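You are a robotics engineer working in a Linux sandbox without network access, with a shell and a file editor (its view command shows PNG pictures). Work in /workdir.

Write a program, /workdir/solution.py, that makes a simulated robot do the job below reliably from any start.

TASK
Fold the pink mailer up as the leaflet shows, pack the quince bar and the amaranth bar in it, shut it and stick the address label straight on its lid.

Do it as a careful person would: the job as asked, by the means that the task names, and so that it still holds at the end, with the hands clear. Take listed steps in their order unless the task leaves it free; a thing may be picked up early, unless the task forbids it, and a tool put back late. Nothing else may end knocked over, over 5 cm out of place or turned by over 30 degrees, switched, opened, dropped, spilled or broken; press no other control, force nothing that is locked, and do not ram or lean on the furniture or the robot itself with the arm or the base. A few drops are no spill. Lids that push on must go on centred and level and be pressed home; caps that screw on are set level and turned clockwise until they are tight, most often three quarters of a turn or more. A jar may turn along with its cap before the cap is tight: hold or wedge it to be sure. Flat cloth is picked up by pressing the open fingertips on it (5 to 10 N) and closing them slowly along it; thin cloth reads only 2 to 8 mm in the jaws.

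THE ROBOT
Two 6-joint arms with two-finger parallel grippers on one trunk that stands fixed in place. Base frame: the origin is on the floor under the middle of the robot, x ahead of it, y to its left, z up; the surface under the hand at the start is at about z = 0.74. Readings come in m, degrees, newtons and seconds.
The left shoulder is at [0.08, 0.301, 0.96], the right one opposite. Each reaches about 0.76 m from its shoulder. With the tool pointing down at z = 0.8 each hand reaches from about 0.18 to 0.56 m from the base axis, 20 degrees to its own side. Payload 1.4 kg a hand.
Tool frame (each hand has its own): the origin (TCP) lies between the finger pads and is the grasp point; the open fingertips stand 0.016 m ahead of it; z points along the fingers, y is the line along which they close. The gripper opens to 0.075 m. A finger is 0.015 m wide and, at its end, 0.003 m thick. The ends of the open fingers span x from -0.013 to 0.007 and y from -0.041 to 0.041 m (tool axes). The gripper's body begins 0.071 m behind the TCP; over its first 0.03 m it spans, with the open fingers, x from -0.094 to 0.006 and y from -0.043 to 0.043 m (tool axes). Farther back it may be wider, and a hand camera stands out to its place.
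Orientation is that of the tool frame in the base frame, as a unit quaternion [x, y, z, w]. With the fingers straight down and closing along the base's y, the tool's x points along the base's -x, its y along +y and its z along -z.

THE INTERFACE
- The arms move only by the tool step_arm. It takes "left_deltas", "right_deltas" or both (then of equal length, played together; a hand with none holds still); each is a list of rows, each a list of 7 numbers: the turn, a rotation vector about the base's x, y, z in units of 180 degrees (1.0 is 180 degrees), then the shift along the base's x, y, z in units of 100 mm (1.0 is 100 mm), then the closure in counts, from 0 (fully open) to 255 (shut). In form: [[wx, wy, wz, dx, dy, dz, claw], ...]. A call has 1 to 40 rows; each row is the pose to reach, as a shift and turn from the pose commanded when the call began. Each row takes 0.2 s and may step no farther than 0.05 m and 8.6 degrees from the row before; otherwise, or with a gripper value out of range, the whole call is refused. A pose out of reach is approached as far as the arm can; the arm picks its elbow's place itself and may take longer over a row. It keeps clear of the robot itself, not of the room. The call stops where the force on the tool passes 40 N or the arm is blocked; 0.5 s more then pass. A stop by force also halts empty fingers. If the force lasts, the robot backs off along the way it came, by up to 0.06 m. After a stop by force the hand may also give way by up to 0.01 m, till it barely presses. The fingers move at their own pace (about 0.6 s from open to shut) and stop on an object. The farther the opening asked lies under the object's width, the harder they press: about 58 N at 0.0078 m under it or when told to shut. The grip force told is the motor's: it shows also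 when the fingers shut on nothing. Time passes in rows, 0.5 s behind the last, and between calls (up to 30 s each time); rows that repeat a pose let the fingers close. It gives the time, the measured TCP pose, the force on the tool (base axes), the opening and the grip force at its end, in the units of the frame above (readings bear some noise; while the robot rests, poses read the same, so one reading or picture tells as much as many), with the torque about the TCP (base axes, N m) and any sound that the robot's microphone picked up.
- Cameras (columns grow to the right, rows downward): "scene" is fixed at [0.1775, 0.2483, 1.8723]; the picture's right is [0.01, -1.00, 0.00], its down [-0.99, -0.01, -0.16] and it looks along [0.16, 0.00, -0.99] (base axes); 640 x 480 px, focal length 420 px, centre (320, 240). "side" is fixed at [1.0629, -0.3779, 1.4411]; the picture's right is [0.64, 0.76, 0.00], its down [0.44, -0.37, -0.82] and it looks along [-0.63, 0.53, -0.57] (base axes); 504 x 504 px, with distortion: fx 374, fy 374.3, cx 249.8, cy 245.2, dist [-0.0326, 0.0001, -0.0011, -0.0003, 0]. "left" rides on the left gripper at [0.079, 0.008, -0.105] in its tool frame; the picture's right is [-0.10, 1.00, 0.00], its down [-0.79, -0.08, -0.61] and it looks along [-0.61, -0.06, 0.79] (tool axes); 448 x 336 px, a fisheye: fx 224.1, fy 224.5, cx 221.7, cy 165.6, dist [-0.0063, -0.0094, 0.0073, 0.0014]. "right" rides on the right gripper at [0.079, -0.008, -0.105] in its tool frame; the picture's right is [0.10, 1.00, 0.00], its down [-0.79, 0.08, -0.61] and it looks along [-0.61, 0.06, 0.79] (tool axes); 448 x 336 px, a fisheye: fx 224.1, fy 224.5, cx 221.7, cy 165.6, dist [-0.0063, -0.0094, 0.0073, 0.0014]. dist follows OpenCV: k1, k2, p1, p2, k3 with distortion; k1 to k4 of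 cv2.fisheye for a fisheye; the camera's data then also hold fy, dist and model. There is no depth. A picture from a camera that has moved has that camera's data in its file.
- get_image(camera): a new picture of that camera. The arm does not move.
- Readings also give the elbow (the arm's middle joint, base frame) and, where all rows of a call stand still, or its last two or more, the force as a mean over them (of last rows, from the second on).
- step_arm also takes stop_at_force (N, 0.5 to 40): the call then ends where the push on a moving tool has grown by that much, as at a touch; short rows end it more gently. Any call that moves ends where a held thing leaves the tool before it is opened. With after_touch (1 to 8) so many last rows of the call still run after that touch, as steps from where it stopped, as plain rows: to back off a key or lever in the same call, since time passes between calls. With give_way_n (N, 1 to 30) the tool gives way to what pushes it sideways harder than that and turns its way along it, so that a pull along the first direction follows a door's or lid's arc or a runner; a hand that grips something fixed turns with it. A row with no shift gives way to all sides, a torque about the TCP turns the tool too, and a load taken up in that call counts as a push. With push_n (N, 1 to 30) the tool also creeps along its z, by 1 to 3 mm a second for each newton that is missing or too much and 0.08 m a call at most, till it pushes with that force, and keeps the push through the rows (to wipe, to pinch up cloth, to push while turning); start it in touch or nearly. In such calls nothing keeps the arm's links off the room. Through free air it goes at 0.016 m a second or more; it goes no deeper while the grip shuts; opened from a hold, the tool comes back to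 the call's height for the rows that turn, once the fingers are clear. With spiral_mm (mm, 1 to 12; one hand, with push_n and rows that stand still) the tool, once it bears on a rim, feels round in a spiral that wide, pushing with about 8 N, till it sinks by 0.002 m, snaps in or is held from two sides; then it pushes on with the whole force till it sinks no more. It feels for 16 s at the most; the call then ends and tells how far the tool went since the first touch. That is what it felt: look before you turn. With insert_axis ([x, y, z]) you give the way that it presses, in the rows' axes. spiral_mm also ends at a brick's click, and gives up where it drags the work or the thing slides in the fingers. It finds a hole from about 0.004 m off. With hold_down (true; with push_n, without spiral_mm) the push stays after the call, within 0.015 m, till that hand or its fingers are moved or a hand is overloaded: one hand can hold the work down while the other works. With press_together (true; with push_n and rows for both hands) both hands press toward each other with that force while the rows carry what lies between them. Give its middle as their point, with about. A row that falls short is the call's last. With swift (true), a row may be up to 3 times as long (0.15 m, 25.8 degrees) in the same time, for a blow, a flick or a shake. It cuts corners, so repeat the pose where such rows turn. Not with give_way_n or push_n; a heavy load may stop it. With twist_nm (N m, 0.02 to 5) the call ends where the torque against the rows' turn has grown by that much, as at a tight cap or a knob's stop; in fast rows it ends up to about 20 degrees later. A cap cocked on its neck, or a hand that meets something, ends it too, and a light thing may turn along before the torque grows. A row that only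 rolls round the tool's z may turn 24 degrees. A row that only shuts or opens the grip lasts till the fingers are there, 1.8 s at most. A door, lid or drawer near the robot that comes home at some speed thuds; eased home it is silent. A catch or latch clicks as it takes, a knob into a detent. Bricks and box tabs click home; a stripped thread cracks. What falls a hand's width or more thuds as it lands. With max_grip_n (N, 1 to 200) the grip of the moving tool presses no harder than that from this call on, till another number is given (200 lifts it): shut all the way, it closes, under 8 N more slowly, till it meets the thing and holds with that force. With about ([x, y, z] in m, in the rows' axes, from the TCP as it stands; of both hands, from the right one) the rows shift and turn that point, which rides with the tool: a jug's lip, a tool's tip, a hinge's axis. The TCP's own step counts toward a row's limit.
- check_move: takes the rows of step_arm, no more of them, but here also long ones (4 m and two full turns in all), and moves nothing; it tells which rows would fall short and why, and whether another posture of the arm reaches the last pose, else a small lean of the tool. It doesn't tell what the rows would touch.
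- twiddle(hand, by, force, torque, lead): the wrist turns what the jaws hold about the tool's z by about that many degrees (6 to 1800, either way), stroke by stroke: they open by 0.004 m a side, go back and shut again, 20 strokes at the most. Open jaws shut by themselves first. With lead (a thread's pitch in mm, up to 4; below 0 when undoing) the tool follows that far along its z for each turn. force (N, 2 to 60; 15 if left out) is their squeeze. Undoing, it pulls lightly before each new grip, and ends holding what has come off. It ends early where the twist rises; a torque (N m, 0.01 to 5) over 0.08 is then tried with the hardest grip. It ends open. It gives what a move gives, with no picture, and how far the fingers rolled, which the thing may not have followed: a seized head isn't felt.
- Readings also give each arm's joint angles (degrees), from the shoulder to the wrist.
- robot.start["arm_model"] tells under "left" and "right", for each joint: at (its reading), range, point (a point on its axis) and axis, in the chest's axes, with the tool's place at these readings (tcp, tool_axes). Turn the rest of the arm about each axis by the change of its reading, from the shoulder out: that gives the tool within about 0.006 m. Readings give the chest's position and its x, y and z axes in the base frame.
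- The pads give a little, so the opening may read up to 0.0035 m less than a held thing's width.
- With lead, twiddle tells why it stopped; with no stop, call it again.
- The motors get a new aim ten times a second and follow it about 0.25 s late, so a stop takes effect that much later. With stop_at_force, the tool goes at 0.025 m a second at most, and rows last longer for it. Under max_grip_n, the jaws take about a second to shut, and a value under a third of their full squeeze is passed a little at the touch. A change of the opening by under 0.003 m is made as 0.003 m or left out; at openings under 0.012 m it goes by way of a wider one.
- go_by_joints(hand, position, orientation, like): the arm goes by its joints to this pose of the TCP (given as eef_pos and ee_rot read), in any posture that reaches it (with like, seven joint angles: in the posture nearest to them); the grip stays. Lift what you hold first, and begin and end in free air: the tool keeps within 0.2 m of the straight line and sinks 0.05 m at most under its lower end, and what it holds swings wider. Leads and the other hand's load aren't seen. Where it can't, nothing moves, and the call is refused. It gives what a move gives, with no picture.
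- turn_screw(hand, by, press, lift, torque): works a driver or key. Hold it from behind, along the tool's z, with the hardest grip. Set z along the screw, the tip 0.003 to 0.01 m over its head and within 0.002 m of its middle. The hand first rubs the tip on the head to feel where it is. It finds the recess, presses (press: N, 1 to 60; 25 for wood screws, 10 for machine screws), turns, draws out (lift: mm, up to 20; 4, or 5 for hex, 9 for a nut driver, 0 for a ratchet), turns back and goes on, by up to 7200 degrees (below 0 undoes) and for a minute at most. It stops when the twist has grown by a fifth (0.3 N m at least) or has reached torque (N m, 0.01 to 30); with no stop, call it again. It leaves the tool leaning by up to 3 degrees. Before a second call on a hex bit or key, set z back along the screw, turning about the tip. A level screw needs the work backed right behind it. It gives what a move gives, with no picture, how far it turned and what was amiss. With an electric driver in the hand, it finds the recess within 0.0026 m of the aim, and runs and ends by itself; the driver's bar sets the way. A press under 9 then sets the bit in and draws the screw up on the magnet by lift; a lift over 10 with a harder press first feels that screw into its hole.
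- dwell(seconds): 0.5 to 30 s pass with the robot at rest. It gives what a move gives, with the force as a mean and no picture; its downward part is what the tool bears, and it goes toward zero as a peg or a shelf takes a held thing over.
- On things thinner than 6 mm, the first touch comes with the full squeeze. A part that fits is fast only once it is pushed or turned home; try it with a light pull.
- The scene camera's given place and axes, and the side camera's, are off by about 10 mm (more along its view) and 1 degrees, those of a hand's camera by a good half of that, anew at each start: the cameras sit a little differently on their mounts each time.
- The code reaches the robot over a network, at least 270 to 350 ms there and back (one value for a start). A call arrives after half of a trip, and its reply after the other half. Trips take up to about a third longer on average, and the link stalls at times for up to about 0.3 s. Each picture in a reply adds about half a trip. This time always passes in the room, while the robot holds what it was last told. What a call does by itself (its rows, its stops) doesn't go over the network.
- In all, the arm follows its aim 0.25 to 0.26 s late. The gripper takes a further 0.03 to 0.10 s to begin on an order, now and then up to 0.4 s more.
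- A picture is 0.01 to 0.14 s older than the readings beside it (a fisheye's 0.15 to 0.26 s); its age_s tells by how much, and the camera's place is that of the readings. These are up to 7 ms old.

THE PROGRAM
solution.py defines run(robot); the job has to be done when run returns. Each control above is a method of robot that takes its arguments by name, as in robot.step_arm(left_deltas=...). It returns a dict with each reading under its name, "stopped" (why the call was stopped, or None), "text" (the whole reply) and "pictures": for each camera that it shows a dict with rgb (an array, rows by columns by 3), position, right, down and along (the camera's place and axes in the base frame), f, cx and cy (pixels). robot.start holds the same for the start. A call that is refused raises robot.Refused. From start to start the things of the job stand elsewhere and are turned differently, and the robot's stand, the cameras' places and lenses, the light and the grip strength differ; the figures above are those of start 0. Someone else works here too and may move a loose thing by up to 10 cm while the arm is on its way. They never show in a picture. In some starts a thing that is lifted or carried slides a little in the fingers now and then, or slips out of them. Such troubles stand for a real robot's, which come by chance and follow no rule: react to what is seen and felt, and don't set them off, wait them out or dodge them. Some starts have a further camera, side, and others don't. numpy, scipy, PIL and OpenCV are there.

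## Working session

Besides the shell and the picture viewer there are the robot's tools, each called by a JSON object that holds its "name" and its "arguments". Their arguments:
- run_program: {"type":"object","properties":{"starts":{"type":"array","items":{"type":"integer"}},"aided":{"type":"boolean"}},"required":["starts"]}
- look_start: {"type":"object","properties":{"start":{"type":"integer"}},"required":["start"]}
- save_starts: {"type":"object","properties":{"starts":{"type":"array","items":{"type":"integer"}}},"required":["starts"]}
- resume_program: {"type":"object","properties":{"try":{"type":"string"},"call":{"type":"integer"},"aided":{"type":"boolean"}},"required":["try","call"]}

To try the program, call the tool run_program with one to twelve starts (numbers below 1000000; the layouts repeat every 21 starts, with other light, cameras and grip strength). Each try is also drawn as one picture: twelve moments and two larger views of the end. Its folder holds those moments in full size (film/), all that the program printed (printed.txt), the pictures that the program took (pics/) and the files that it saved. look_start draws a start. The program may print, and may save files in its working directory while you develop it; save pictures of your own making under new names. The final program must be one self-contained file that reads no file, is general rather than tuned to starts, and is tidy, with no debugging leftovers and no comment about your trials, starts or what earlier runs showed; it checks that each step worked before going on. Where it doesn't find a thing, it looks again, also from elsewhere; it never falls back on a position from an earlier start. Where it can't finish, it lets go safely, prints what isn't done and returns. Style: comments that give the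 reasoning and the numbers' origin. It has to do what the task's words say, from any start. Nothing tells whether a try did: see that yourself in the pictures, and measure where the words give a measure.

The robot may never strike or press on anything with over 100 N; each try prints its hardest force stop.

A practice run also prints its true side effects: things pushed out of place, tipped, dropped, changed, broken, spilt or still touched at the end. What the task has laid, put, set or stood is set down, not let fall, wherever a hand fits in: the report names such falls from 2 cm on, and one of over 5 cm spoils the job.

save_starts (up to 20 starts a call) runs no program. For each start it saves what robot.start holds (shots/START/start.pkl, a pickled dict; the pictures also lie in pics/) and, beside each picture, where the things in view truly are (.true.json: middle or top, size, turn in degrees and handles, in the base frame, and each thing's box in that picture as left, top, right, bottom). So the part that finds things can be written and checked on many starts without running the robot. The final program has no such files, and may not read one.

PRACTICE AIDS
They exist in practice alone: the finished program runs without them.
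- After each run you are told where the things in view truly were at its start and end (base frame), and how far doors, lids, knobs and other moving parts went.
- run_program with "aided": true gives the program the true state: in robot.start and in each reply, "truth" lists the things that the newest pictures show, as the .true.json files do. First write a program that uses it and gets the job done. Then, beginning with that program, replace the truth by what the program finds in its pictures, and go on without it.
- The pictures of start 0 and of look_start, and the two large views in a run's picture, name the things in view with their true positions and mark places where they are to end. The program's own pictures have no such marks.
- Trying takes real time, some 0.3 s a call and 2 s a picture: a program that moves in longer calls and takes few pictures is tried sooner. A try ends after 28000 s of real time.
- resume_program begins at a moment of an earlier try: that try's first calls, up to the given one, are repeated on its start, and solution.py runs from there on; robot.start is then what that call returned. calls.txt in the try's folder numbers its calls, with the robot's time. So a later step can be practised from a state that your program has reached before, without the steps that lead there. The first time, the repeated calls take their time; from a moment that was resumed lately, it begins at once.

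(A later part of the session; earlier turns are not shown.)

```bash
cd /workdir; cat src/f_fold.py
```

```text
    # ------------------------------------------------------------------ ways of touching the mailer

    def pad(self, x, y, z, axes, push=None):
        """With the jaws 60 mm apart, the lower finger's pad at (x, y) and its end z over the table.

        The pads grip card far better than the fingers' backs do, so a pad can lift a flap by its edge.
        """
        to_pad = -np.sign(axes[2, 1]) * axes[:, 1] * 0.03
        return Aim(self.at(x, y, z) + Z * (lowest(axes, 60) + to_pad[2]) - to_pad, axes, 60, push)

    def feel_table(self, hand, aim):
        """How far (mm) over this aim the fingertips meet the table: 3 mm amiss, a pad would miss the card's edge."""
        self.go(hand, aim, Aim(aim.tip - 0.005 * Z, push=-3 * Z), STILL, speed=0.012)
        level = (self.tip(hand) - aim.tip)[2] * 1000 - 0.5
        # It comes off again, or the joints' friction would keep it pressed down and make it stick.
        self.go(hand, Aim(aim.tip + (level + 7) / 1000 * Z, push=ZERO), STILL, speed=0.05)
        return level

    def straddling(self, side, outward, back=30):
        """Tool axes with the jaws across a side wall, leaning back from the lid and out from the box."""
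        return rotation(self.along(0, side) * outward) @ self.tilted(90, back, 270)

    def pin(self, hand, x, y, z=3):
        """Holds the mailer down with the shut fingertips: it is so light that it would slide or tip."""
        self.go(hand, self.to(x, y, z), Aim(push=-17 * Z), speed=0.03)

    def against_wall(self, wall, x, radius, angles, force=4, axes=None, off=4.5):
        """Waypoints on the outside of the front or back wall as it turns through these angles."""
        out = 1 if wall == 'back' else -1
        return [self.to(x, out * (51.5 + radius * c + off * s), 1.5 + radius * s - off * c, axes,
                        push=self.along(0, -out * s, c) * force) for c, s in map(cos_sin, angles)]

    def overfold(self, hand, wall, x, radius):
        """Presses a wall on to about 150 degrees, where its ears meet the side flaps, and lets it set."""
        for angle, force in ((150, 8), (152, 12), (152, 16)):
            self.go(hand, *self.against_wall(wall, x, radius, [angle], force), speed=0.04)
            _, y, z = self.on_box(self.tip(hand))
            out = (y if wall == 'back' else -y) - 51.5
            if np.degrees(np.arctan2(z - 1.5, out) + np.arcsin(4.5 / np.hypot(out, z - 1.5))) > 151:
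                break
        self.wait(7)

    def round_lid(self):
        """The left hand's way from its side to the open box, over the wing if the lid stands between."""
        axes = self.tilted(0, 12, 180)
        way = [self.to(-150, 110, 200, axes), self.to(-140, -25, 195, axes)]
        return way if self.box['yaw'] > -65 else [self.to(-170, -30, 170, axes)]

    def pinch(self, hand, aim, thickness, push=ZERO):
        """Comes down over a wall with the jaws open and shuts them on it."""
        self.go(hand, aim, SHUT, STILL, Aim(push=push), speed=0.08)
        if abs(self.width(hand) - thickness) > 0.35 * thickness + 0.8:
            raise Trouble('the jaws have not closed on the wall')

    def carry(self, station):
        """Takes the open mailer by its front wall to a station, with a new grip where the wrist runs out."""
        station = self.on_table(station)
        for _ in range(5):
            if not self.off_station(station):
                return
            start = self.place()
            places = np.linspace(start, (*station[:2], start[2] + wrap(station[2] - start[2])), 16)
            options = []
            # The right hand has the first choice, as the standing lid is not in its way.
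            for hand, tilt, camera in itertools.product((RIGHT, LEFT), (10, -10, 25, -25, 40), (0, 180)):
                # Leaning back by 3 degrees keeps the wrist off the tuck flap.
                held = (np.array([0.02 * SIGN[hand], -0.0515, 0.048]),
                        rotation(3 * X) @ lean(90 + 90 * SIGN[hand], tilt, camera))
                way = list(itertools.takewhile(lambda pose: self.reachable(hand, *pose) and self.reachable(
                    hand, pose[0] + 0.07 * Z, pose[1], 4), (compose(standing(*place), held) for place in places)))
                options.append((len(way) / (1 if hand == RIGHT else 3), hand, way))
            _, hand, way = max(options, key=lambda option: option[0])
            if len(way) < 2:
                raise Trouble('the front wall is out of reach')
            (tip, axes), (last_tip, last_axes) = way[0], way[-1]
            entry = [Aim(tip + self.along(0.03 * SIGN[hand], -0.04, 0.06), axes, 44)]
            if hand == LEFT:
                entry = self.round_lid() + entry
            self.go(hand, *self.swing(hand, entry[0]), *entry[1:], Aim(tip - 0.035 * axes[:, 2]), speed=0.18)
            self.pinch(hand, Aim(tip), 2.5)
            self.go(hand, *(Aim(tip + 0.005 * Z, axes) for tip, axes in way), Aim(last_tip), speed=0.08)
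            self.box.update(zip(PLACE, places[len(way) - 1]))
            self.go(hand, Aim(gap=36), STILL, Aim(last_tip - 0.035 * last_axes[:, 2]),
                    Aim(last_tip + self.along(0.03 * SIGN[hand], -0.04, 0.06)),
                    *self.round_lid()[::-1] if hand == LEFT else [], speed=0.12)
            self.park()
            self.look()
        raise Trouble('the mailer does not come to its station')

    # ----------------------------------------------------------------- leaflet 2: front and back wall

    def start_folds(self):
        """Gets the front and the back wall off the table, so that a finger fits under them.

        Pushed end on by a pad, base and front wall rise as one strut about the back crease. With a
        finger under the raised front wall, pressing the base down again then breaks the front crease.
        """
        for force in (11, 14, 9, 12):       # the edge may slip off the pad; each try pushes differently
            self.look({'base': (0, 17), 'front': (0, 22), 'back': (0, 17)})
            if self.box['front'] > 13 and self.box['back'] > 10:
                return
            pinning, pushing, inward = self.tilted(-75, 25, 180), self.tilted(90, 10, 180), self.along(0, 1)
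            rest = CARD + lowest(pinning) * 1000
            self.move({LEFT: self.swing(LEFT, self.to(-25, 75, 100, pinning, 0)) + [self.to(-25, 75, rest + 8)],
                       RIGHT: self.swing(RIGHT, self.pad(-30, -130, 90, pushing)) + [self.pad(-30, -130, 6, pushing)]},
                      speed=0.2)
            level = self.feel_table(RIGHT, self.pad(-30, -130, 0, pushing))
            self.move({LEFT: [self.to(-25, 75, rest - 1), Aim(push=-17 * Z)],
                       RIGHT: [self.pad(-30, -130, level, pushing, -9 * Z)]}, speed=0.012)
            # The front edge is 170 mm from the back crease; the pad is aimed 3 mm into it.
            self.move({LEFT: [Aim(push=-17 * Z - 6 * inward)],
                       RIGHT: [self.pad(-30, -115.5, level, pushing, 3 * inward - 9 * Z),
                               Aim(push=force * inward - 9 * Z), Aim(push=force * inward - 2 * Z), STILL]}, speed=0.03)
            # On the way up, the hand leans about the pad's normal to stay within the wrist's range.
            self.go(RIGHT, *(self.pad(-30, 51.5 - 167 * c, level + 167 * s, rotation(-18 * s * inward) @ pushing,
                                      force * (inward * c - Z * s))
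                             for c, s in map(cos_sin, (1, *range(4, 53, 4)))), speed=0.12)
            self.wait(2)
            self.move({LEFT: [Aim(push=-17 * Z)], RIGHT: [RELAX, self.shifted(RIGHT, -0.035 * inward)]}, speed=0.08)
            self.go(RIGHT, self.to(30, -132, 70), self.to(30, -130, 18, self.tilted(86, 40, 180), 0),
                    self.to(30, -88, 18))
            self.go(LEFT, RELAX, self.shifted(LEFT, 0.08 * Z), self.to(45, 12, 85, self.tilted(-70, 25, 180)))
            self.pin(LEFT, 45, 12)
            self.go(RIGHT, *self.against_wall('front', 30, 50, span(25, 48)), speed=0.08)
            self.go(RIGHT, *self.against_wall('front', 30, 50, span(48, 20), 0), self.to(30, -128, 20),
                    self.to(30, -135, 110), speed=0.12)
            self.go(LEFT, RELAX, self.to(30, 30, 110), self.to(10, 150, 160), speed=0.15)
            self.park()
        raise Trouble('the walls do not come off the table')

    def raise_back(self):
        """Works a finger under the lid's far end and in toward the back crease, and folds that over."""
        for _ in range(3):
            self.look({'base': (0, 17), 'front': (22,), 'back': (17, 45, 80)})
            if self.box['back'] > 62:
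                return
            self.move({RIGHT: self.swing(RIGHT, self.to(-40, -110, 135, self.tilted(80, 47, 170), 0))
                       + [self.to(-40, -62, 95), self.to(-40, -36, 14)],
                       LEFT: self.swing(LEFT, self.to(0, 320, 140, self.tilted(-55, 62, 205), 0))
                       + [self.to(0, 300, 28, self.tilted(-68, 66, 195))]}, speed=0.18)
            self.pin(RIGHT, -40, -32, 5)
            self.go(LEFT, self.to(0, 250, 28), *(
                self.against_wall('back', 0, radius, [angle], 200 / radius)[0]
                for angle, radius in ((20, 205), (28, 195), (40, 160), (52, 135), (58, 95), (64, 52))))
            # The hand rears up as the lid comes over, to keep its body off the card.
            steeper = self.tilted(-76, 55, 192)
            self.go(LEFT, *self.against_wall('back', 0, 52, span(68, 85)),
                    *self.against_wall('back', 0, 52, [92], axes=steeper),
                    *self.against_wall('back', 0, 52, [100, *span(108, 135)], axes=self.tilted(-85, 42, 190)),
                    speed=0.08)
            self.overfold(LEFT, 'back', 0, 52)
            self.go(LEFT, *self.against_wall('back', 0, 52, span(135, 100), 0),
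                    *self.against_wall('back', 0, 52, [80], 0, steeper), self.to(10, 130, 45), self.to(10, 160, 80))
            self.move({LEFT: [self.to(-20, 230, 150)],
                       RIGHT: [RELAX, self.to(-40, -45, 50), self.to(-20, -130, 120)]}, speed=0.15)
            self.park()
        raise Trouble('the back wall does not stand')

    def raise_front(self):
        for _ in range(3):
            self.look({'front': (22, 50, 80), 'back': (80,)})
            if self.box['front'] > 62:
                return
            # The left hand comes over the standing lid to hold the base next to the back wall.
            over = [self.to(-80, 140, 255, self.tilted(-35, 30, 160), 0), self.to(-45, 5, 255),
                    self.to(-28, 0, 130, self.tilted(-40, 6, 180))]
            self.move({LEFT: self.swing(LEFT, over[0]) + over[1:] + [self.to(-28, 22, 14)],
                       RIGHT: self.swing(RIGHT, self.to(40, -130, 100, self.tilted(88, 41, 175), 0))
                       + [self.to(40, -131, 12)]}, speed=0.16)
            self.pin(LEFT, -28, 24)
            # The wall's edge may be only 12 mm up, so the finger skims the table till it is under it.
            skim = 5 + self.feel_table(RIGHT, self.to(40, -131, 2))
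            self.go(RIGHT, self.to(39, -125, skim), self.to(37, -107, skim), *self.against_wall('front', 35, 53, [25]),
                    speed=0.04)
            self.go(RIGHT, *self.against_wall('front', 35, 48, span(36, 133)), speed=0.08)
            self.overfold(RIGHT, 'front', 35, 48)
            self.go(RIGHT, *self.against_wall('front', 35, 48, span(133, 70), 0), self.to(35, -110, 50),
                    self.to(35, -130, 120))
            self.go(LEFT, RELAX, self.to(-28, 10, 100), over[2], over[1]._replace(axes=over[0].axes), over[0],
                    speed=0.15)
            self.park()
        raise Trouble('the front wall does not stand')

    # -------------------------------------------------------------------------------- leaflet 3: ears

    def turn_in_ears(self, hand):
        """Folds this hand's two ears over and lets them set, while the other hand pins the base."""
        side, other = SIGN[hand], OTHER[hand]

        def against_ear(wall, angle, off=4.5, force=3):
            # Past 100 degrees, the ear's push leans its wall out again, to about 63 degrees.
            lean_out = self.box[wall] + (63 - self.box[wall]) * np.clip(angle / 40 - 2.5, 0, 1)
            ear = f'{hand} {wall} ear'
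            origin, axes = panel_poses({**self.box, ear: angle, wall: lean_out})[ear]
            azimuth = 180 - 30 * np.clip(angle / 110, 0, 1)
            return Aim(origin + axes @ (side * 121, 72 if wall == 'back' else -72, -off) / 1000,
                       self.tilted(azimuth, 48, azimuth + 90, side), push=axes[:, 2] * force)

        def backed(aim, distance):
            return Aim(aim.tip - distance * aim.axes[:, 2], aim.axes)

        self.move({other: self.swing(other, self.to(-55 * side, -50, 130, self.straddling(-side, 8, 20), 0))
                   + [self.to(-38 * side, -14, 14)],
                   hand: self.swing(hand, self.to(170 * side, -92, 100, self.tilted(180, 48, 270, side), 0))},
                  speed=0.2)
        self.pin(other, -36 * side, -12)
        for wall, farthest in (('front', 140), ('back', 154)):
            start, end = against_ear(wall, 0, 30, 0), against_ear(wall, 60, 10, 0)
            if wall == 'back':
                self.go(hand, self.to(190 * side, -20, 60), self.to(180 * side, 92, 60, start.axes), speed=0.15)
            self.go(hand, backed(start, 0.04), start, speed=0.15)
            self.go(hand, *(against_ear(wall, angle) for angle in span(0, farthest, 12)), speed=0.08)
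            self.wait(5)
            self.go(hand, *(against_ear(wall, angle, force=0) for angle in span(farthest, 80, 15)),
                    Aim(end.tip), Aim(backed(end, 0.05).tip))
            self.box.update({f'{hand} {wall} ear': 88, wall: 68})

    def square_back(self, hand):
        """Sets the back wall upright again: leaning over 8 degrees, its ear blocks the side wall."""
        side = SIGN[hand]
        high, flat = self.tilted(180, 48, 270, side), self.tilted(180, 60, 270, side)
        # The finger comes in low, under the wing.
        self.go(hand, self.to(185 * side, 40, 75, high, 0), self.to(165 * side, 84, 40, flat),
                self.to(130 * side, 84, 26), self.to(78 * side, 84, 25), speed=0.15)
        self.go(hand, *self.against_wall('back', 78 * side, 28, (65, 80, 94)), speed=0.05)
        self.go(hand, self.to(78 * side, 72, 25, push=ZERO), self.to(130 * side, 76, 26), self.to(165 * side, 84, 40),
                self.to(185 * side, 40, 85, high), speed=0.15)
        self.box['back'] = 86

    def square_front(self, hand):
        side = SIGN[hand]
        self.go(hand, self.to(185 * side, -20, 75), self.to(150 * side, -85, 60, self.tilted(176, 48, 268, side)),
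                self.to(80 * side, -85, 38), speed=0.15)
        self.go(hand, *self.against_wall('front', 80 * side, 40, (70, 80, 94), 3, off=10), speed=0.05)
        self.go(hand, *self.against_wall('front', 80 * side, 40, [70], 0, off=10), self.to(80 * side, -85, 38),
                self.to(170 * side, -85, 75), speed=0.15)
        self.box['front'] = 86

    def fold_ears(self):
        self.look({'front': (78,), 'back': (78,)})
        self.carry(FOR_SIDES)
        self.turn_in_ears(RIGHT)
        self.go(LEFT, RELAX, self.to(-55, -50, 130), speed=0.15)
        self.turn_in_ears(LEFT)
        self.square_back(LEFT)
        self.square_front(LEFT)
        self.move({LEFT: [self.to(-190, -70, 130)],
                   RIGHT: [RELAX, self.to(55, -50, 130), self.to(190, -50, 140)]}, speed=0.15)
        self.park()
        self.look()
        for hand, side in SIGN.items():
            # From over the side flap, an ear that has not turned in stands out against the table.
            ears = {f'{hand} {wall} ear': (0, 88) for wall in ('front', 'back')}
            self.look_closely(hand, self.to(100 * side, -20, 150, self.tilted(170, 10, 0, side), 0), ears)
            if min(self.box[ear] for ear in ears) < 25:
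                raise Trouble(f'a {hand} ear has not stayed folded')
            self.box.update(dict.fromkeys(ears, 88))

    # ------------------------------------------------------------------- leaflet 4 and 5: side walls

    def lift_side_flap(self, hand):
        """Breaks the flap's creases with a pad on its edge, so that its end stays off the table."""
        side, other = SIGN[hand], OTHER[hand]
        axes, y, level = self.straddling(side, 6, 15), -30, 0

        def edge(x, z, inward=0, down=0):
            return self.pad(side * x, y, level + z, axes, self.along(-side * inward, 0, -down))

        def view():
            picture = self.picture(hand)
            picture.mind_table(self.table)
            return picture

        # The pad has to meet the edge between the tab (y = -10) and the corner (y = -46). The other
        # hand's pinch may have shifted the box across, and this hand may come to rest off its aim.
        self.go(hand, *self.swing(hand, edge(240, 90)), edge(240, 60), STILL, speed=0.2)
        self.box.update({f'{hand} outer': 0, f'{hand} top': 0, f'{hand} inner': 0, 'front': 89})
        flat = fit_mailer([view()], self.box, PLACE)
        shift = self.on_box(compose(box_pose(flat), (side * 0.228 * X, np.eye(3)))[0])[1]
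        self.box.update(zip('xy', self.at(0, np.clip(shift, -12, 12))))
        self.go(hand, edge(240, 6), speed=0.2)
        level = self.feel_table(hand, edge(240, 0))
        y += y - self.on_box(self.tip(hand))[1]
        # Out here the arm is stiff, 2.5 N a millimetre. Pressed down with over 20 N, the pad would stick to the table.
        self.go(hand, edge(240, 6), edge(240, 0), edge(240, 0, 0, 5), STILL, STILL, speed=0.02)
        level += max(self.reply[f'{hand}_wrist_force'][2] - 16, 0) / 2.5
        # Pushed end on with 6 N, the 68 mm inner wall rises about the double crease at x = 160.
        arc = ((3, 6), (10, 6), (17, 5), (25, 4), (35, 4), (45, 3), (55, 3), (64, 3))
        holding = self.aim[other].push
        for more, down in ((0, 5), (2, 8), (3, 5), (5, 3)):     # the pad may stick short of the edge, or ride over it
            self.go(hand, edge(240, 6), edge(240, 0), edge(240, 0, 0, down), speed=0.02)
            self.move({hand: [edge(228, 0, 3, down), edge(228, 0, 6 + more, down), edge(228, 0, 6 + more, 2), STILL],
                       other: [Aim(push=holding + self.along(3 * side, 0))]}, speed=0.03)
            self.go(hand, *(edge(160 + 68 * c, 68 * s, (force + more * c ** 4) * c, force * s)
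                            for angle, force in arc for c, s in [cos_sin(angle)]), speed=0.05)
            self.wait(4)
            picture = view()
            self.move({hand: [edge(238, 55)], other: [Aim(push=holding)]})
            if picture.misfit({**flat, f'{hand} top': 35, f'{hand} inner': 17}) < picture.misfit(flat):
                break
        else:
            raise Trouble(f'the {hand} side flap does not come off the table')
        # The pad then gets under the raised end and pushes on, which breaks the crease at the base too.
        self.go(hand, edge(240, 5), speed=0.15)
        self.go(hand, *(edge(x, z, 2) for x, z in (
            (222, 5), (212, 13), (200, 29), (188, 48), (160, 72), (130, 90), (95, 100))), speed=0.06)
        self.wait(3)
        self.go(hand, edge(140, 90), edge(215, 80), edge(225, 125), speed=0.12)

    def roll_side(self, hand, standing_push=0):
        """The outer finger stands the wall up, and the inner one rolls the inner wall over the ears.

        A flap that is curled already needs a push to stand, or its inner wall comes down on the ears.
        """
        side = SIGN[hand]

        def inner_finger(x, z, outward, gap, inward=0, down=0):
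            c, s = cos_sin(outward)
            return self.to(side * (x + gap / 2 * c), -14, z - gap / 2 * s, self.straddling(side, outward), gap,
                           self.along(-side * inward, 0, -down))

        def on_inner_wall(angle, radius, outward, gap):
            c, s = cos_sin(angle)           # over the horizontal, about the wall's top at (86, 69)
            return inner_finger(86 - radius * c + 3 * s, 69 + radius * s + 3 * c, outward, gap,
                                4 * s + standing_push * (angle > -20), 4 * c)

        self.go(hand, inner_finger(228, 120, 36, 0), inner_finger(220, 54, 36, 0), inner_finger(185, 48, 48, 0),
                speed=0.12)
        self.go(hand, *(inner_finger(*step, 1) for step in (
            (165, 52, 48, 0), (150, 64, 48, 15), (132, 76, 48, 35), (110, 82, 50, 50), (85, 84, 50, 50))), speed=0.06)
        self.go(hand, inner_finger(62, 84, 50, 52, 3 + standing_push, 1), on_inner_wall(20, 42, 45, 68), speed=0.06)
        for steps in (((0, 42, 32, 58), (-15, 42, 24, 52), (-30, 42, 15, 46)), ((-45, 42, 8, 38), (-58, 44, 0, 32))):
            self.go(hand, *(on_inner_wall(*step) for step in steps), speed=0.06)

    def seat_side(self, hand):
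        """Squeezes the double wall flat and drags its tab down into the slot, where it clicks."""
        side = SIGN[hand]
        self.go(hand, self.to(77 * side, -8, 30, self.straddling(side, 0), 34, ZERO), speed=0.05)
        for grip in (12, 18, 15, 22, 12, 18):
            # A tab that is not yet over its slot stands firm and stops the arm; the wall may also slip.
            with suppress(Trouble):
                # A hard squeeze low down takes the tab over the floor; three plies of card read 8.5 mm.
                self.go(hand, self.to(77 * side, -8, 16), self.to(84 * side, -8, 17, gap=0), STILL, STILL,
                        speed=0.03, max_grip_n=200)
                if not 6 < self.width(hand) < 12:
                    break
                self.go(hand, Aim(gap=22), STILL, self.to(83 * side, -8, 28), speed=0.03)
                self.go(hand, self.to(84 * side, -8, 28, gap=0), STILL, STILL, STILL, max_grip_n=grip)
                self.go(hand, self.to(84 * side, -8, 20, push=-12 * Z), STILL, speed=0.008, stop_at_force=30)
            self.go(hand, self.to(84 * side, -8, 22, gap=24, push=ZERO), speed=0.05, max_grip_n=200)
            if 'click' in self.heard:       # it may come only as the jaws let go
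                break
        self.go(hand, Aim(gap=28, push=ZERO), self.to(85 * side, -40, 90), max_grip_n=200)
        if 'click' not in self.heard:
            raise Trouble(f'the tab of the {hand} wall has not clicked home')

    def fold_side(self, hand):
        side, other = SIGN[hand], OTHER[hand]
        folds = {f'{hand} outer': (0, 30, 55, 90), f'{hand} top': (0, 40, 85), f'{hand} inner': (0, 50, 95)}
        self.look(folds | {'back': (82,)})
        outer, *others = (self.box[fold] for fold in folds)
        self.carry(FOR_SIDES)
        # A fingertip on the base would not withstand the side pushes; a pinch of the front wall does.
        self.go(other, *self.swing(other, self.to(-60 * side, -62, 125, self.tilted(0, 46, 180, side), 44)),
                self.to(-38 * side, -54, 85), speed=0.2)
        self.pinch(other, self.to(-38 * side, -52, 50), 2.5, -12 * Z)
        if outer > 75 or 'click' in self.heard:     # the wall stands only if it is rolled in
            self.go(hand, *self.swing(hand, self.to(85 * side, -25, 115, self.straddling(side, 0), 44)),
                    self.to(80 * side, -14, 85), speed=0.15)
        elif outer < 15 or outer + sum(others) < 40:
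            self.lift_side_flap(hand)
            self.roll_side(hand)
        else:                                       # it has sprung out again
            self.go(hand, *self.swing(hand, self.to(190 * side, -30, 115, self.straddling(side, 30), 0)), speed=0.2)
            self.square_back(hand)
            self.go(hand, self.to(215 * side, 0, 115), speed=0.12)
            self.roll_side(hand, 5)
        if 'click' not in self.heard:
            self.seat_side(hand)
        self.box.update(dict.fromkeys((*folds, f'{hand} front ear', f'{hand} back ear'), 90), front=89, back=89)
        # The tab clicks 8 degrees short of square; a press on the wall's top takes it all the way down.
        self.go(hand, self.to(84 * side, -6, 84, gap=0), STILL)
        self.go(hand, self.to(83 * side, -4, 72), Aim(push=-13 * Z), STILL, RELAX, self.to(85 * side, -10, 92),
                speed=0.03)
        self.go(hand, self.to(130 * side, -40, 130), self.to(190 * side, -35, 140, self.straddling(side, 15, 15)),
                speed=0.15)
        self.go(other, RELAX, Aim(gap=36), STILL, self.to(-38 * side, -54, 85), self.to(-90 * side, -62, 125),
                self.to(-180 * side, -50, 140, self.tilted(0, 20, 180, side)), speed=0.15)
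        self.park()
        self.heard = ''                     # the next click is the other wall's
```

```bash
cd /workdir; cat runs/141_start1050/printed.txt; ls runs/141_start1050 runs/141_start1050/pics | head -80; cat runs/141_start1050/calls.txt | head -120
```

```text
Trouble while trying to raise the back wall: the back wall does not stand
Trouble while trying to raise the back wall: the back wall does not stand
Trouble while trying to raise the back wall: the back wall does not stand
Trouble while trying to raise the back wall: the back wall does not stand
Trouble while trying to raise the back wall: the back wall does not stand
Trouble while trying to raise the back wall: the back wall does not stand
Not done: raise the back wall; raise the front wall; fold the ears; fold the left side wall; fold the right side wall; pack the quince bar; pack the amaranth bar; fold the right wing; fold the left wing; shut the lid; stick the label on; check that the lid has stayed shut
runs/141_start1050:
calls.txt
film
film.png
pics
printed.txt
solution.py

runs/141_start1050/pics:
000_left.json
000_left.png
000_right.json
000_right.png
000_scene.json
000_scene.png
000_side.json
000_side.png
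002_scene.json
002_scene.png
003_scene.json
003_scene.png
006_left.json
006_left.png
008_left.json
008_left.png
011_left.json
011_left.png
013_left.json
013_left.png
016_left.json
016_left.png
022_right.json
022_right.png
024_right.json
024_right.png
027_right.json
027_right.png
029_right.json
029_right.png
032_right.json
032_right.png
036_scene.json
036_scene.png
037_scene.json
037_scene.png
038_scene.json
038_scene.png
039_scene.json
039_scene.png
040_scene.json
040_scene.png
041_scene.json
041_scene.png
042_scene.json
042_scene.png
043_scene.json
043_scene.png
046_scene.json
046_scene.png
053_scene.json
053_scene.png
054_scene.json
054_scene.png
057_scene.json
057_scene.png
064_scene.json
064_scene.png
065_scene.json
065_scene.png
068_scene.json
068_scene.png
074_scene.json
074_scene.png
075_scene.json
075_scene.png
076_scene.json
076_scene.png
079_left.json
079_left.png
081_left.json
1 4.2 s step_arm
2 4.6 s get_image
3 5.4 s get_image
4 12.2 s step_arm
5 12.6 s get_image
6 15.5 s step_arm
7 15.9 s get_image
8 19.0 s step_arm
9 19.4 s get_image
10 23.4 s step_arm
11 23.8 s get_image
12 27.1 s step_arm
13 27.5 s get_image
14 29.0 s step_arm
15 32.8 s step_arm
16 39.9 s step_arm
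17 40.4 s get_image
18 43.2 s step_arm
19 43.6 s get_image
20 46.9 s step_arm
21 47.2 s get_image
22 50.2 s step_arm
23 50.6 s get_image
24 54.1 s step_arm
25 54.5 s get_image
26 56.0 s step_arm
27 62.1 s step_arm
28 62.5 s get_image
29 63.6 s get_image
30 64.6 s get_image
31 65.5 s get_image
32 66.4 s get_image
33 67.3 s get_image
34 68.1 s get_image
35 69.0 s get_image
36 81.0 s step_arm
37 81.4 s get_image
38 84.6 s step_arm
39 89.8 s step_arm
40 91.5 s step_arm
41 96.1 s step_arm
42 96.4 s get_image
43 97.4 s get_image
44 104.5 s step_arm
45 104.9 s get_image
46 108.3 s step_arm
47 112.9 s step_arm
48 114.6 s step_arm
49 118.9 s step_arm
50 119.3 s get_image
51 120.2 s get_image
52 127.1 s step_arm
53 127.5 s get_image
54 130.8 s step_arm
55 133.7 s step_arm
56 135.6 s step_arm
57 139.9 s step_arm
58 140.3 s get_image
59 141.1 s get_image
60 142.0 s get_image
61 149.8 s step_arm
62 150.2 s get_image
63 152.9 s step_arm
64 153.3 s get_image
65 155.9 s step_arm
66 156.2 s get_image
67 159.2 s step_arm
68 159.6 s get_image
69 162.2 s step_arm
70 162.6 s get_image
71 165.1 s step_arm
72 165.4 s get_image
73 168.1 s step_arm
74 168.4 s get_image
75 171.0 s step_arm
76 171.4 s get_image
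77 173.0 s step_arm
78 176.9 s step_arm
79 184.9 s step_arm
80 185.3 s get_image
81 187.9 s step_arm
82 188.3 s get_image
83 191.0 s step_arm
84 191.4 s get_image
85 194.2 s step_arm
86 194.5 s get_image
87 196.8 s step_arm
88 197.2 s get_image
89 200.0 s step_arm
90 200.3 s get_image
91 202.7 s step_arm
92 203.1 s get_image
93 205.5 s step_arm
94 205.8 s get_image
95 207.4 s step_arm
96 213.6 s step_arm
97 213.9 s get_image
98 216.0 s get_image
99 223.4 s step_arm
100 225.7 s step_arm
101 227.2 s step_arm
102 230.3 s step_arm
103 233.2 s step_arm
104 236.9 s step_arm
105 239.8 s dwell
106 242.1 s step_arm
107 245.6 s step_arm
108 249.6 s step_arm
109 254.5 s step_arm
110 256.4 s step_arm
111 259.8 s step_arm
112 263.7 s step_arm
113 267.9 s step_arm
114 268.3 s get_image
115 269.3 s get_image
116 278.6 s step_arm
117 281.1 s step_arm
118 285.8 s step_arm
119 289.3 s step_arm
120 290.6 s step_arm
```

```bash
cd /workdir; cat src/e_job.py
```

```text
# ----------------------------------------------------------------------------------------- the job

# The mailer's stations (x, y, yaw). At each, the hands reach the flaps in hand from both sides within
# their joints' ranges, and stay off the robot's chest and the label feeder on the right.
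FOR_WALLS = (0.385, 0.08, 0)
FOR_SIDES = (0.385, 0.105, -90)
FOR_PACKING = (0.41, 0.08, -38)
FOR_LID = (0.4, 0.07, -81)
OUT_OF_THE_WAY = (0.43, -0.03, -60)

# The blank turns about the middle of its smallest enclosing circle (radius 245 mm). It is slid by two
# fingertips that press on it, at spots well inside its outline.
HUB = np.array([0, 0.045, 0])
SPOTS = np.vstack([block(span(-66, 66, 23), span(-92, 200, 23)), block((-140, -115, 115, 140), (-30, 0, 30))])

# Left of y = 0.385 the bars are clear of the turning blank and of the hands that fold it. Their places
# there begin at both ends of the reach, so that the first bar leaves room for the second.
ASIDE = 0.385
BAR_PLACES = [(x / 100, y) for x in (53, 40, 54, 38, 51, 42, 36, 34, 32, 49, 44, 46) for y in (0.47, 0.45, 0.43, 0.5)]
LID_TOP = 71.5


class Bench(Arms):
    """Finds the things, and keeps track of the mailer."""

    def __init__(self, robot):
        super().__init__(robot)
        self.box = {}
        self.table = self.label = None

    def at(self, x, y, z=0):
        """A point of the mailer's frame (mm, z from the table) in the base frame."""
        origin, axes = box_pose(self.box)
        return origin + axes @ (x, y, z) / 1000

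    def on_box(self, point):
        origin, axes = box_pose(self.box)
        return (point - origin) @ axes * 1000

    def along(self, x, y, z=0):
        return box_pose(self.box)[1] @ (x, y, z)

    def to(self, x, y, z, axes=None, gap=None, push=None):
        return Aim(self.at(x, y, z), axes, gap, push)

    def tilted(self, azimuth, tilt, camera, side=1):
        """lean() in the mailer's frame; side = -1 gives the mirror image."""
        if side < 0:
            azimuth, camera = 180 - azimuth, 180 - camera
        return lean(self.box['yaw'] + azimuth, tilt, self.box['yaw'] + camera)

    def inside_table(self, point):
        return cv2.pointPolygonTest(self.table, (point[0] * 1000, point[1] * 1000), True) / 1000

    def off_feeder(self, tip, axes):
        """Whether a hand at this pose keeps 15 mm from the label and its feeder (144 x 120 mm in all)."""
        origin, turn = standing(*self.label[:3])
        x, y, z = ((np.vstack([BULK, ZERO]) @ axes.T + tip - origin) @ turn).T
        return not np.any((abs(x - 0.032) < 0.087) & (abs(y) < 0.075) & (z < FEEDER_TOP - TABLE + 0.015))

    def on_table(self, station):
        """The station, moved out if need be: the front wall, 52 mm off its middle, gets pressed down."""
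        edge = 0.5 - self.inside_table((0.5, station[1]))
        return max(station[0], edge + 0.062), *station[1:]

    def place(self):
        return np.array([self.box[key] for key in PLACE])

    def off_station(self, station):
        x, y, yaw = self.place() - station
        return np.hypot(x, y) > 0.012 or abs(wrap(yaw)) > 5

    def overview(self):
        """The scene camera's picture with the hands parked; an arm in its way turns to the rear meanwhile."""
        self.park()
        picture = self.picture('scene')
        if picture.aslant:
            self.park(LEFT if picture.pose[0][1] > 0 else RIGHT, out=115)
            picture = self.picture('scene')
            self.park()
        return picture

    def from_hand(self, hand, turn, radius, tilt=0):
        """A picture from 0.28 m over the table (the lid stands 0.23 m high), so far out from the shoulder."""
        view = Aim(shoulder(hand) + radius * toward(turn), lean(turn, tilt, turn + 180), OPEN)
        self.go(hand, *self.swing(hand, self.raised(hand, view, 0.06 * Z)), STILL, speed=0.2)
        picture = self.picture(hand)
        self.park(hand)
        return picture

    def search(self, what, find, least, hands):
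        """Looks for a thing with the scene camera, and then with the hands from several places."""
        found = find(self.overview())
        for turn, (radius, tilt), hand in itertools.product((0, -35, 35), ((0.33, 15), (0.25, 0)), hands):
            if found.score > least:
                break
            found = find(self.from_hand(hand, turn, radius, tilt))
        if found.score <= least:
            raise Trouble(f'{what} is not to be found')
        return found

    def from_above(self):
        """A picture of the mailer from above: the scene camera's if that hangs overhead, else a hand's."""
        picture = self.picture('scene')
        if not picture.aslant:
            return picture
        hand, middle = LEFT if self.box['y'] > 0 else RIGHT, self.at(0, 0)
        distance = np.linalg.norm((middle - shoulder(hand))[:2])
        return self.from_hand(hand, heading(hand, middle), min(distance - 0.05, 0.36))

    def look(self, guesses=None, *pictures):
        """Fits the mailer's place anew, and the folds in `guesses`, each from the best of its angles."""
        guesses, pictures = guesses or {}, pictures or [self.from_above()]
        for picture in pictures:
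            picture.mind_table(self.table)

        def misfit(state):
            return np.mean([picture.misfit(state) for picture in pictures])

        def fit(state):
            states = ({**state, 'base': 0, **dict(zip(guesses, angles))}
                      for angles in itertools.product(*guesses.values()))
            state = min(states, key=misfit)
            # A fold that the outline hardly shows can run astray; the guess then stands.
            fitted, placed = (fit_mailer(pictures, state, free) for free in (PLACE + tuple(guesses), PLACE))
            return fitted if misfit(fitted) < misfit(placed) + 0.005 else placed

        state = fit(fit(self.box))          # the second round picks its guesses at the right place
        if misfit(state) > 0.1:             # it has been pushed, or someone has moved it
            found = pictures[0].find_mailer(self.box, 0.15, 45)
            state = min(state, fit({**self.box, **dict(zip(PLACE, found))}), key=misfit)
        self.box = state

    def look_closely(self, hand, view, guesses):
        """Fits folds that the scene camera sees edge on, in a picture that this hand takes at the aim `view`."""
        place = self.place()
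        self.go(hand, *self.swing(hand, view), STILL, speed=0.2)
        self.look(guesses, self.picture(hand))
        self.box.update(zip(PLACE, place))
        self.park()

    def look_again(self):
        """With the hands at the mailer, makes sure that nobody has moved it while they came."""
        before = self.place()
        self.look({}, self.picture('scene'))
        if self.off_station(before):
            raise Trouble('the mailer has been moved')
        self.box.update(zip(PLACE, before))

    def view_poses(self, hand, count, seed):
        """Varied poses, like those of the work, from which this hand's camera sees the blank's middle."""
        random, poses = np.random.default_rng(seed), []
        for _ in range(4000):
            middle = self.at(*random.uniform((-50, -10), (50, 90)))
            out = heading(hand, middle)
            roll = np.linspace(-90, 90, count)[len(poses)]
            axes = lean(out + random.uniform(-100, 100), random.uniform(5, 48), out + 180 + roll)
            # The fingertips then lie in the picture's middle, and the blank's middle 20 degrees above.
            sight = axes @ (-0.31, 0, 0.95)
            tip = middle - sight * random.uniform(0.24, 0.3) + axes @ (-0.078, 0, 0.121)
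            if sight[2] < -0.65 and tip[2] > FEEDER_TOP + 0.035 and tip[0] < 0.55 and self.reachable(hand, tip, axes):
                poses.append(Aim(tip, axes, OPEN))
                if len(poses) == count:
                    break
        return poses

    def calibrate(self, count):
        """Adds `count` views of the flat blank from each hand to the calibration."""
        before = self.overview()
        views = [self.calibration.view('scene', before, self.box)]
        for hand in HANDS:
            for aim in self.view_poses(hand, count, len(self.calibration.views)):
                self.go(hand, *self.swing(hand, aim), STILL, speed=0.2)
                views.append(self.calibration.view(hand, self.picture(hand), self.box))
            self.go(hand, self.shifted(hand, 0.03 * Z), speed=0.2)
            self.park()
        views = [view for view in views if view]
        if any(sum(view.camera == hand for view in views) < 3 for hand in HANDS):
            raise Trouble('the hands do not see the blank clearly')
        after = self.overview()
        first, last = (picture.find_mailer(self.box, 0.15, 15) for picture in (before, after))
        if np.hypot(first.x - last.x, first.y - last.y) > 0.005 or abs(wrap(first.yaw - last.yaw)) > 1.5:
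            raise Trouble('the blank was moved while the hands were viewing it')
        self.box = self.calibration.add(views, self.box)
        after.pose = self.calibration.camera_pose(after, self.calibration.errors['scene'])
        self.table = after.find_table()

    def back_off(self):
        """From wherever a step broke off: lets go, draws the fingers straight back and parks."""
        paths = {hand: [RELAX, Aim(gap=min(self.width(hand) + 12, OPEN)), STILL] for hand in HANDS}
        self.move(paths, max_grip_n=200)
        for hand in HANDS:
            way = [self.aim[hand]]
            while way[-1].tip[2] < TABLE + 0.14:
                way.append(self.raised(hand, way[-1], 0.008 * Z - 0.008 * way[-1].axes[:, 2] * (len(way) < 6)))
            for _ in range(10):             # out to the side, clear of the lid, as far as the wrist can follow
                aim = self.raised(hand, way[-1], -0.01 * SIGN[hand] * Y)
                if SIGN[hand] * aim.tip[1] > -0.25 and self.reachable(hand, *aim[:2], 2):
                    way.append(aim)
            self.go(hand, *way)
        self.park()
        for hand in HANDS:
            self.settle(hand)


class Job(Bench):
    """The steps. Each begins with the hands parked and a fresh look, so that it can be tried again."""

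    def __init__(self, robot):
        super().__init__(robot)
        self.packed = []                    # the bars in the box
        self.held_label = None              # once the right hand has the label: the side its camera is on

    def attempt(self, name, step, tries=6):
        """Runs a step, backing off and starting it over after any trouble; tells whether it got done."""
        for _ in range(tries):
            try:
                step()
                return True
            except Trouble as trouble:
                print(f'Trouble while trying to {name}: {trouble}')
            for _ in range(3):
                try:
                    self.back_off()
                    break
                except Trouble as trouble:
                    print(f'Trouble while backing off: {trouble}')
        return False

    # ------------------------------------------------------------------------------- getting ready

    def survey(self):
        self.find_blank()
        self.calibrate(5)
        self.find_label()

    def find_blank(self):
        found = self.search('the blank', lambda picture: picture.find_mailer(
            {'x': 0.45, 'y': 0, 'yaw': 0}, 0.35, 180), 0.5, HANDS)
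        self.box = dict(zip(PLACE, found))

    def find_label(self):
        self.label = self.search(
            'the label', lambda picture: picture.find_label((0.45, -0.3, 0), 0.35, 180), 0.78, [RIGHT])

    def see_bar(self, name, picture, near=(0.45, 0.25), reach=0.45):
        picture.shown *= picture.tabletop(self.table)           # the room around has the same colours
        return picture.find_bar(name, near, reach)

    def find_bar(self, name):
        return self.search(f'the {name}', partial(self.see_bar, name), 0.5, [LEFT])

    def bar_grip(self, bar, for_packing):
        """Tool axes that take a bar across its width, as upright as the reach allows, or None.

        Only a lean of 12 degrees along the bar fits between the mailer's walls.
        """
        tip = np.array([bar.x, bar.y, TABLE + 0.006])
        leans = [(0, 12)] if for_packing else itertools.product((0, 7, -7), (12, 22, 0, 32, -12, 42, -22))
        ends = sorted((bar.yaw, bar.yaw + 180), key=lambda end: abs(wrap(end - heading(LEFT, tip))))
        for (across, tilt), end in itertools.product(leans, ends):
            axes = rotation(toward(end) * across) @ lean(end, tilt, end + 180)
            if all(self.reachable(LEFT, tip + Z * up, axes, 6) for up in (0, 0.08)):
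                return axes
        return None

    def rake_in(self, bar):
        """Draws a bar that lies beyond the grip's reach 8 cm nearer, with the shut fingers behind it."""
        out = heading(LEFT, np.array(bar[:2]))
        behind = np.array([bar.x, bar.y, TABLE + 0.01]) + 0.062 * toward(out)
        axes = next((axes for axes in (lean(out, tilt, out + 180) for tilt in range(20, 60, 5))
                     if self.reachable(LEFT, behind + 0.04 * Z, axes, 3)), None)
        if axes is None:
            raise Trouble('a bar lies out of reach')
        self.go(LEFT, *self.swing(LEFT, Aim(behind + 0.04 * Z, axes, 0)), speed=0.2)
        self.go(LEFT, Aim(behind), Aim(behind - 0.11 * toward(out)), Aim(behind - 0.09 * toward(out) + 0.08 * Z),
                speed=0.06)

    def take_bar(self, name, bar, for_packing):
        """Grips a bar; gives the bar's yaw as the hand's camera saw it just before."""
        for _ in range(4):
            axes = self.bar_grip(bar, for_packing)
            if axes is None:
                raise Trouble(f'the {name} lies where the hand cannot take it')
            tip = np.array([bar.x, bar.y, TABLE + 0.006])
            self.go(LEFT, *self.swing(LEFT, Aim(tip + 0.08 * Z, axes, OPEN)), STILL, speed=0.2)
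            seen = self.see_bar(name, self.picture(LEFT), bar, 0.14)
            if seen.score < 0.15:           # glare on its wrapper may halve the score; other things score under 0
                raise Trouble(f'the {name} is no longer where it was')
            turn = wrap(2 * (seen.yaw - bar.yaw)) / 2
            settled = np.hypot(seen.x - bar.x, seen.y - bar.y) < 0.015 and abs(turn) < 6
            bar = seen
            if settled:
                break
        tip = np.array([bar.x, bar.y, TABLE + max(0.006, lowest(axes, OPEN) + 0.003)])
        self.go(LEFT, Aim(tip + 0.03 * Z, rotation(Z * turn) @ axes), Aim(tip), speed=0.07)
        # Shut on a corner of a bar that has been moved meanwhile, the jaws would throw it over.
        seen = self.see_bar(name, self.picture(LEFT), bar, 0.04)
        if np.hypot(seen.x - bar.x, seen.y - bar.y) > 0.015:
            raise Trouble(f'the {name} does not lie between the fingers')
        self.go(LEFT, SHUT, STILL, STILL, STILL, max_grip_n=18)
        if 14 < self.width(LEFT) < 24:      # it stands on edge: a finger at its top lays it over
            aside = max((s * 0.06 * toward(bar.yaw + 90) for s in (-1, 1)), key=lambda by: self.inside_table(tip + by))
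            self.go(LEFT, Aim(gap=OPEN), Aim(tip + 0.03 * Z), Aim(tip + 0.03 * Z + aside), speed=0.05)
        if not 41 < self.width(LEFT) < 50:
            raise Trouble(f'the jaws have not closed on the {name}')
        return bar

    def free_place(self, bar, held, others):
        """Where the hand that holds this bar at the aim `held` can lay it aside, and take it again."""
        for yaw, (x, y), end in itertools.product((0, 20, -20), BAR_PLACES, (0, 180)):
            there = Aim(np.array([x, y, held.tip[2]]), rotation(Z * (yaw + end - bar.yaw)) @ held.axes)
            roll = joints(LEFT, *there[:2])[5] - joints(LEFT, *held[:2])[5]
            if (self.inside_table((x, y)) > 0.028 and abs(roll) < 130 and self.reachable(LEFT, *there[:2], 6)
                    and all(np.hypot(x - other.x, y - other.y) > 0.108 for other in others)
                    and self.lies_aside(Found(x + 0.01, y - 0.015, yaw, 1), ASIDE)):
                return there
        raise Trouble('there is no free place for a bar')

    def lies_aside(self, bar, limit):
        nearest = bar.y - np.abs(cos_sin(bar.yaw)) @ (0.023, 0.043)
        return nearest > limit and self.bar_grip(bar, True) is not None

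    def set_aside(self, name, limit=ASIDE):
        """Leaves a bar left of y = limit, and so that it can be taken for packing."""
        for _ in range(5):
            bar = self.find_bar(name)
            if self.lies_aside(bar, limit):
                return bar
            if self.bar_grip(bar, False) is None:
                self.rake_in(bar)
                continue
            others = [self.find_bar(other) for other in BARS if other != name and other not in self.packed]
            bar = self.take_bar(name, bar, False)
            place, axes = self.free_place(bar, self.aim[LEFT], others)[:2]
            # 32 mm clears the other bar, and is no height to fall from.
            self.go(LEFT, self.shifted(LEFT, 0.032 * Z), speed=0.06)
            self.go(LEFT, *self.swing(LEFT, Aim(place + 0.032 * Z, axes)), Aim(place + 0.008 * Z), speed=0.12)
            self.go(LEFT, Aim(place), Aim(gap=66), STILL, Aim(place + 0.08 * Z), speed=0.06, max_grip_n=200)
        raise Trouble(f'the {name} does not stay where it is put')

    def clear_table(self):
        for name in sorted(BARS, key=lambda name: -self.find_bar(name).y):
            self.set_aside(name)

    @cache
    def poking(self, hand, x, y):
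        """The most upright tool axes for fingertips on the table at this place, or None."""
        point = np.array([x, y, TABLE])
        # The camera may have to dodge the feeder or the chest.
        for roll in (0, 25, -25, 50, -50) if self.inside_table(point) > 0.022 else ():
            axes = self.leaning(hand, point + 0.02 * Z, lean(0, 0, heading(hand, point) + 180 + roll), 10)
            if axes is not None and axes[2, 2] < -0.86 and self.off_feeder(point, axes):
                return axes
        return None

    def blank_way(self, station):
        """The blank's places on its way: it turns only near the station, clear of feeder, bars and robot."""
        first = np.array([*self.at(*HUB * 1000)[:2], self.box['yaw']])
        turn = wrap(station[2] - first[2])
        last = np.array([*compose(standing(*station), (HUB, np.eye(3)))[0][:2], first[2] + turn])
        corners = [first, last + (0.015, -0.01, -turn), last + (0.015, -0.01, 0), last]
        if abs(turn) < 15:
            del corners[1:3]
        hubs = [hub for a, b in zip(corners, corners[1:])
                for hub in np.linspace(a, b, int(max(abs(b - a) / (0.012, 0.012, 4))) + 2)[1:]]
        return [(*(hub[:2] - (rotation(Z * hub[2]) @ HUB)[:2]), hub[2]) for hub in [first, *hubs]]

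    def plan_stroke(self, way):
        """Each hand's aims on the blank, from the pair of spots that gets farthest along the way."""
        tips = np.array([SPOTS @ axes.T + origin for origin, axes in (standing(*place) for place in way)])
        cells = np.round(tips[..., :2] / 0.02) * 0.02
        axes = {hand: [[self.poking(hand, *cell) for cell in row] for row in cells] for hand in HANDS}
        left, right = (np.array([[0 if a is None else -a[2, 2] for a in row] for row in axes[hand]]) for hand in HANDS)
        upright = left[:, :, None] * right[:, None, :]
        # Side by side, the hands need 0.19 m. Of equal pairs, the wider and more upright one is best.
        width = tips[:, :, None, 1] - tips[:, None, :, 1]
        # One finger may slip on the card, so neither may go so far that it alone drags the blank off the table.
        room = self.inside_table(self.at(*HUB * 1000)) - 0.035
        safe = tips[0, :, 0] - tips[..., 0] < max(room, 0.02)
        possible = np.cumprod((upright > 0) & (width > 0.19) & safe[:, :, None] & safe[:, None, :], axis=0)
        pair = np.unravel_index((possible * (upright + 0.3 * np.minimum(width, 0.26))).sum(0).argmax(), width.shape[1:])
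        count = possible[:, pair[0], pair[1]].sum()
        if count < 2:
            raise Trouble('the hands cannot reach the blank')
        return {hand: [Aim(tips[k, spot] + Z * (CARD / 1000 + lowest(axes[hand][k][spot])), axes[hand][k][spot], 0)
                       for k in range(count)] for hand, spot in zip(HANDS, pair)}

    def bring_blank(self):
        """Slides and turns the flat blank to its first station, and calibrates there more finely."""
        station = self.on_table(FOR_WALLS)
        for _ in range(25):
            self.find_blank()
            self.look()
            if not self.off_station(station):
                return self.calibrate(8)
            aims = self.plan_stroke(self.blank_way(station)[:15])
            self.move({hand: self.swing(hand, self.raised(hand, first, 0.1 * Z)) + [Aim(first.tip + 0.01 * Z, first.axes)]
                       for hand, (first, *_) in aims.items()}, speed=0.2)
            self.look_again()
            self.move({hand: [aims[hand][0], Aim(push=-10 * Z), STILL] for hand in HANDS}, speed=0.015)
            strokes = {}
            for hand, stroke in aims.items():
                # The stroke keeps the height at which the card was felt. The card lags some 20 mm behind.
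                felt, last = Z * (self.tip(hand) - stroke[0].tip), stroke[-1]
                onward = (last.tip - stroke[-5:][0].tip) * (1, 1, 0)
                onward *= 0.019 / max(np.linalg.norm(onward), 0.012)
                strokes[hand] = [Aim(aim.tip + felt, aim.axes, push=-8 * Z) for aim in stroke] + [
                    Aim(last.tip + felt + onward), RELAX, Aim(last.tip + felt + onward + 0.006 * Z)]
            with suppress(Trouble):         # the next look shows how far a stroke has got
                self.move(strokes, speed=0.065)
            self.move({hand: [self.raised(hand, self.aim[hand], 0.1 * Z)] for hand in HANDS}, speed=0.15)
        raise Trouble('the blank does not come to its station')
```

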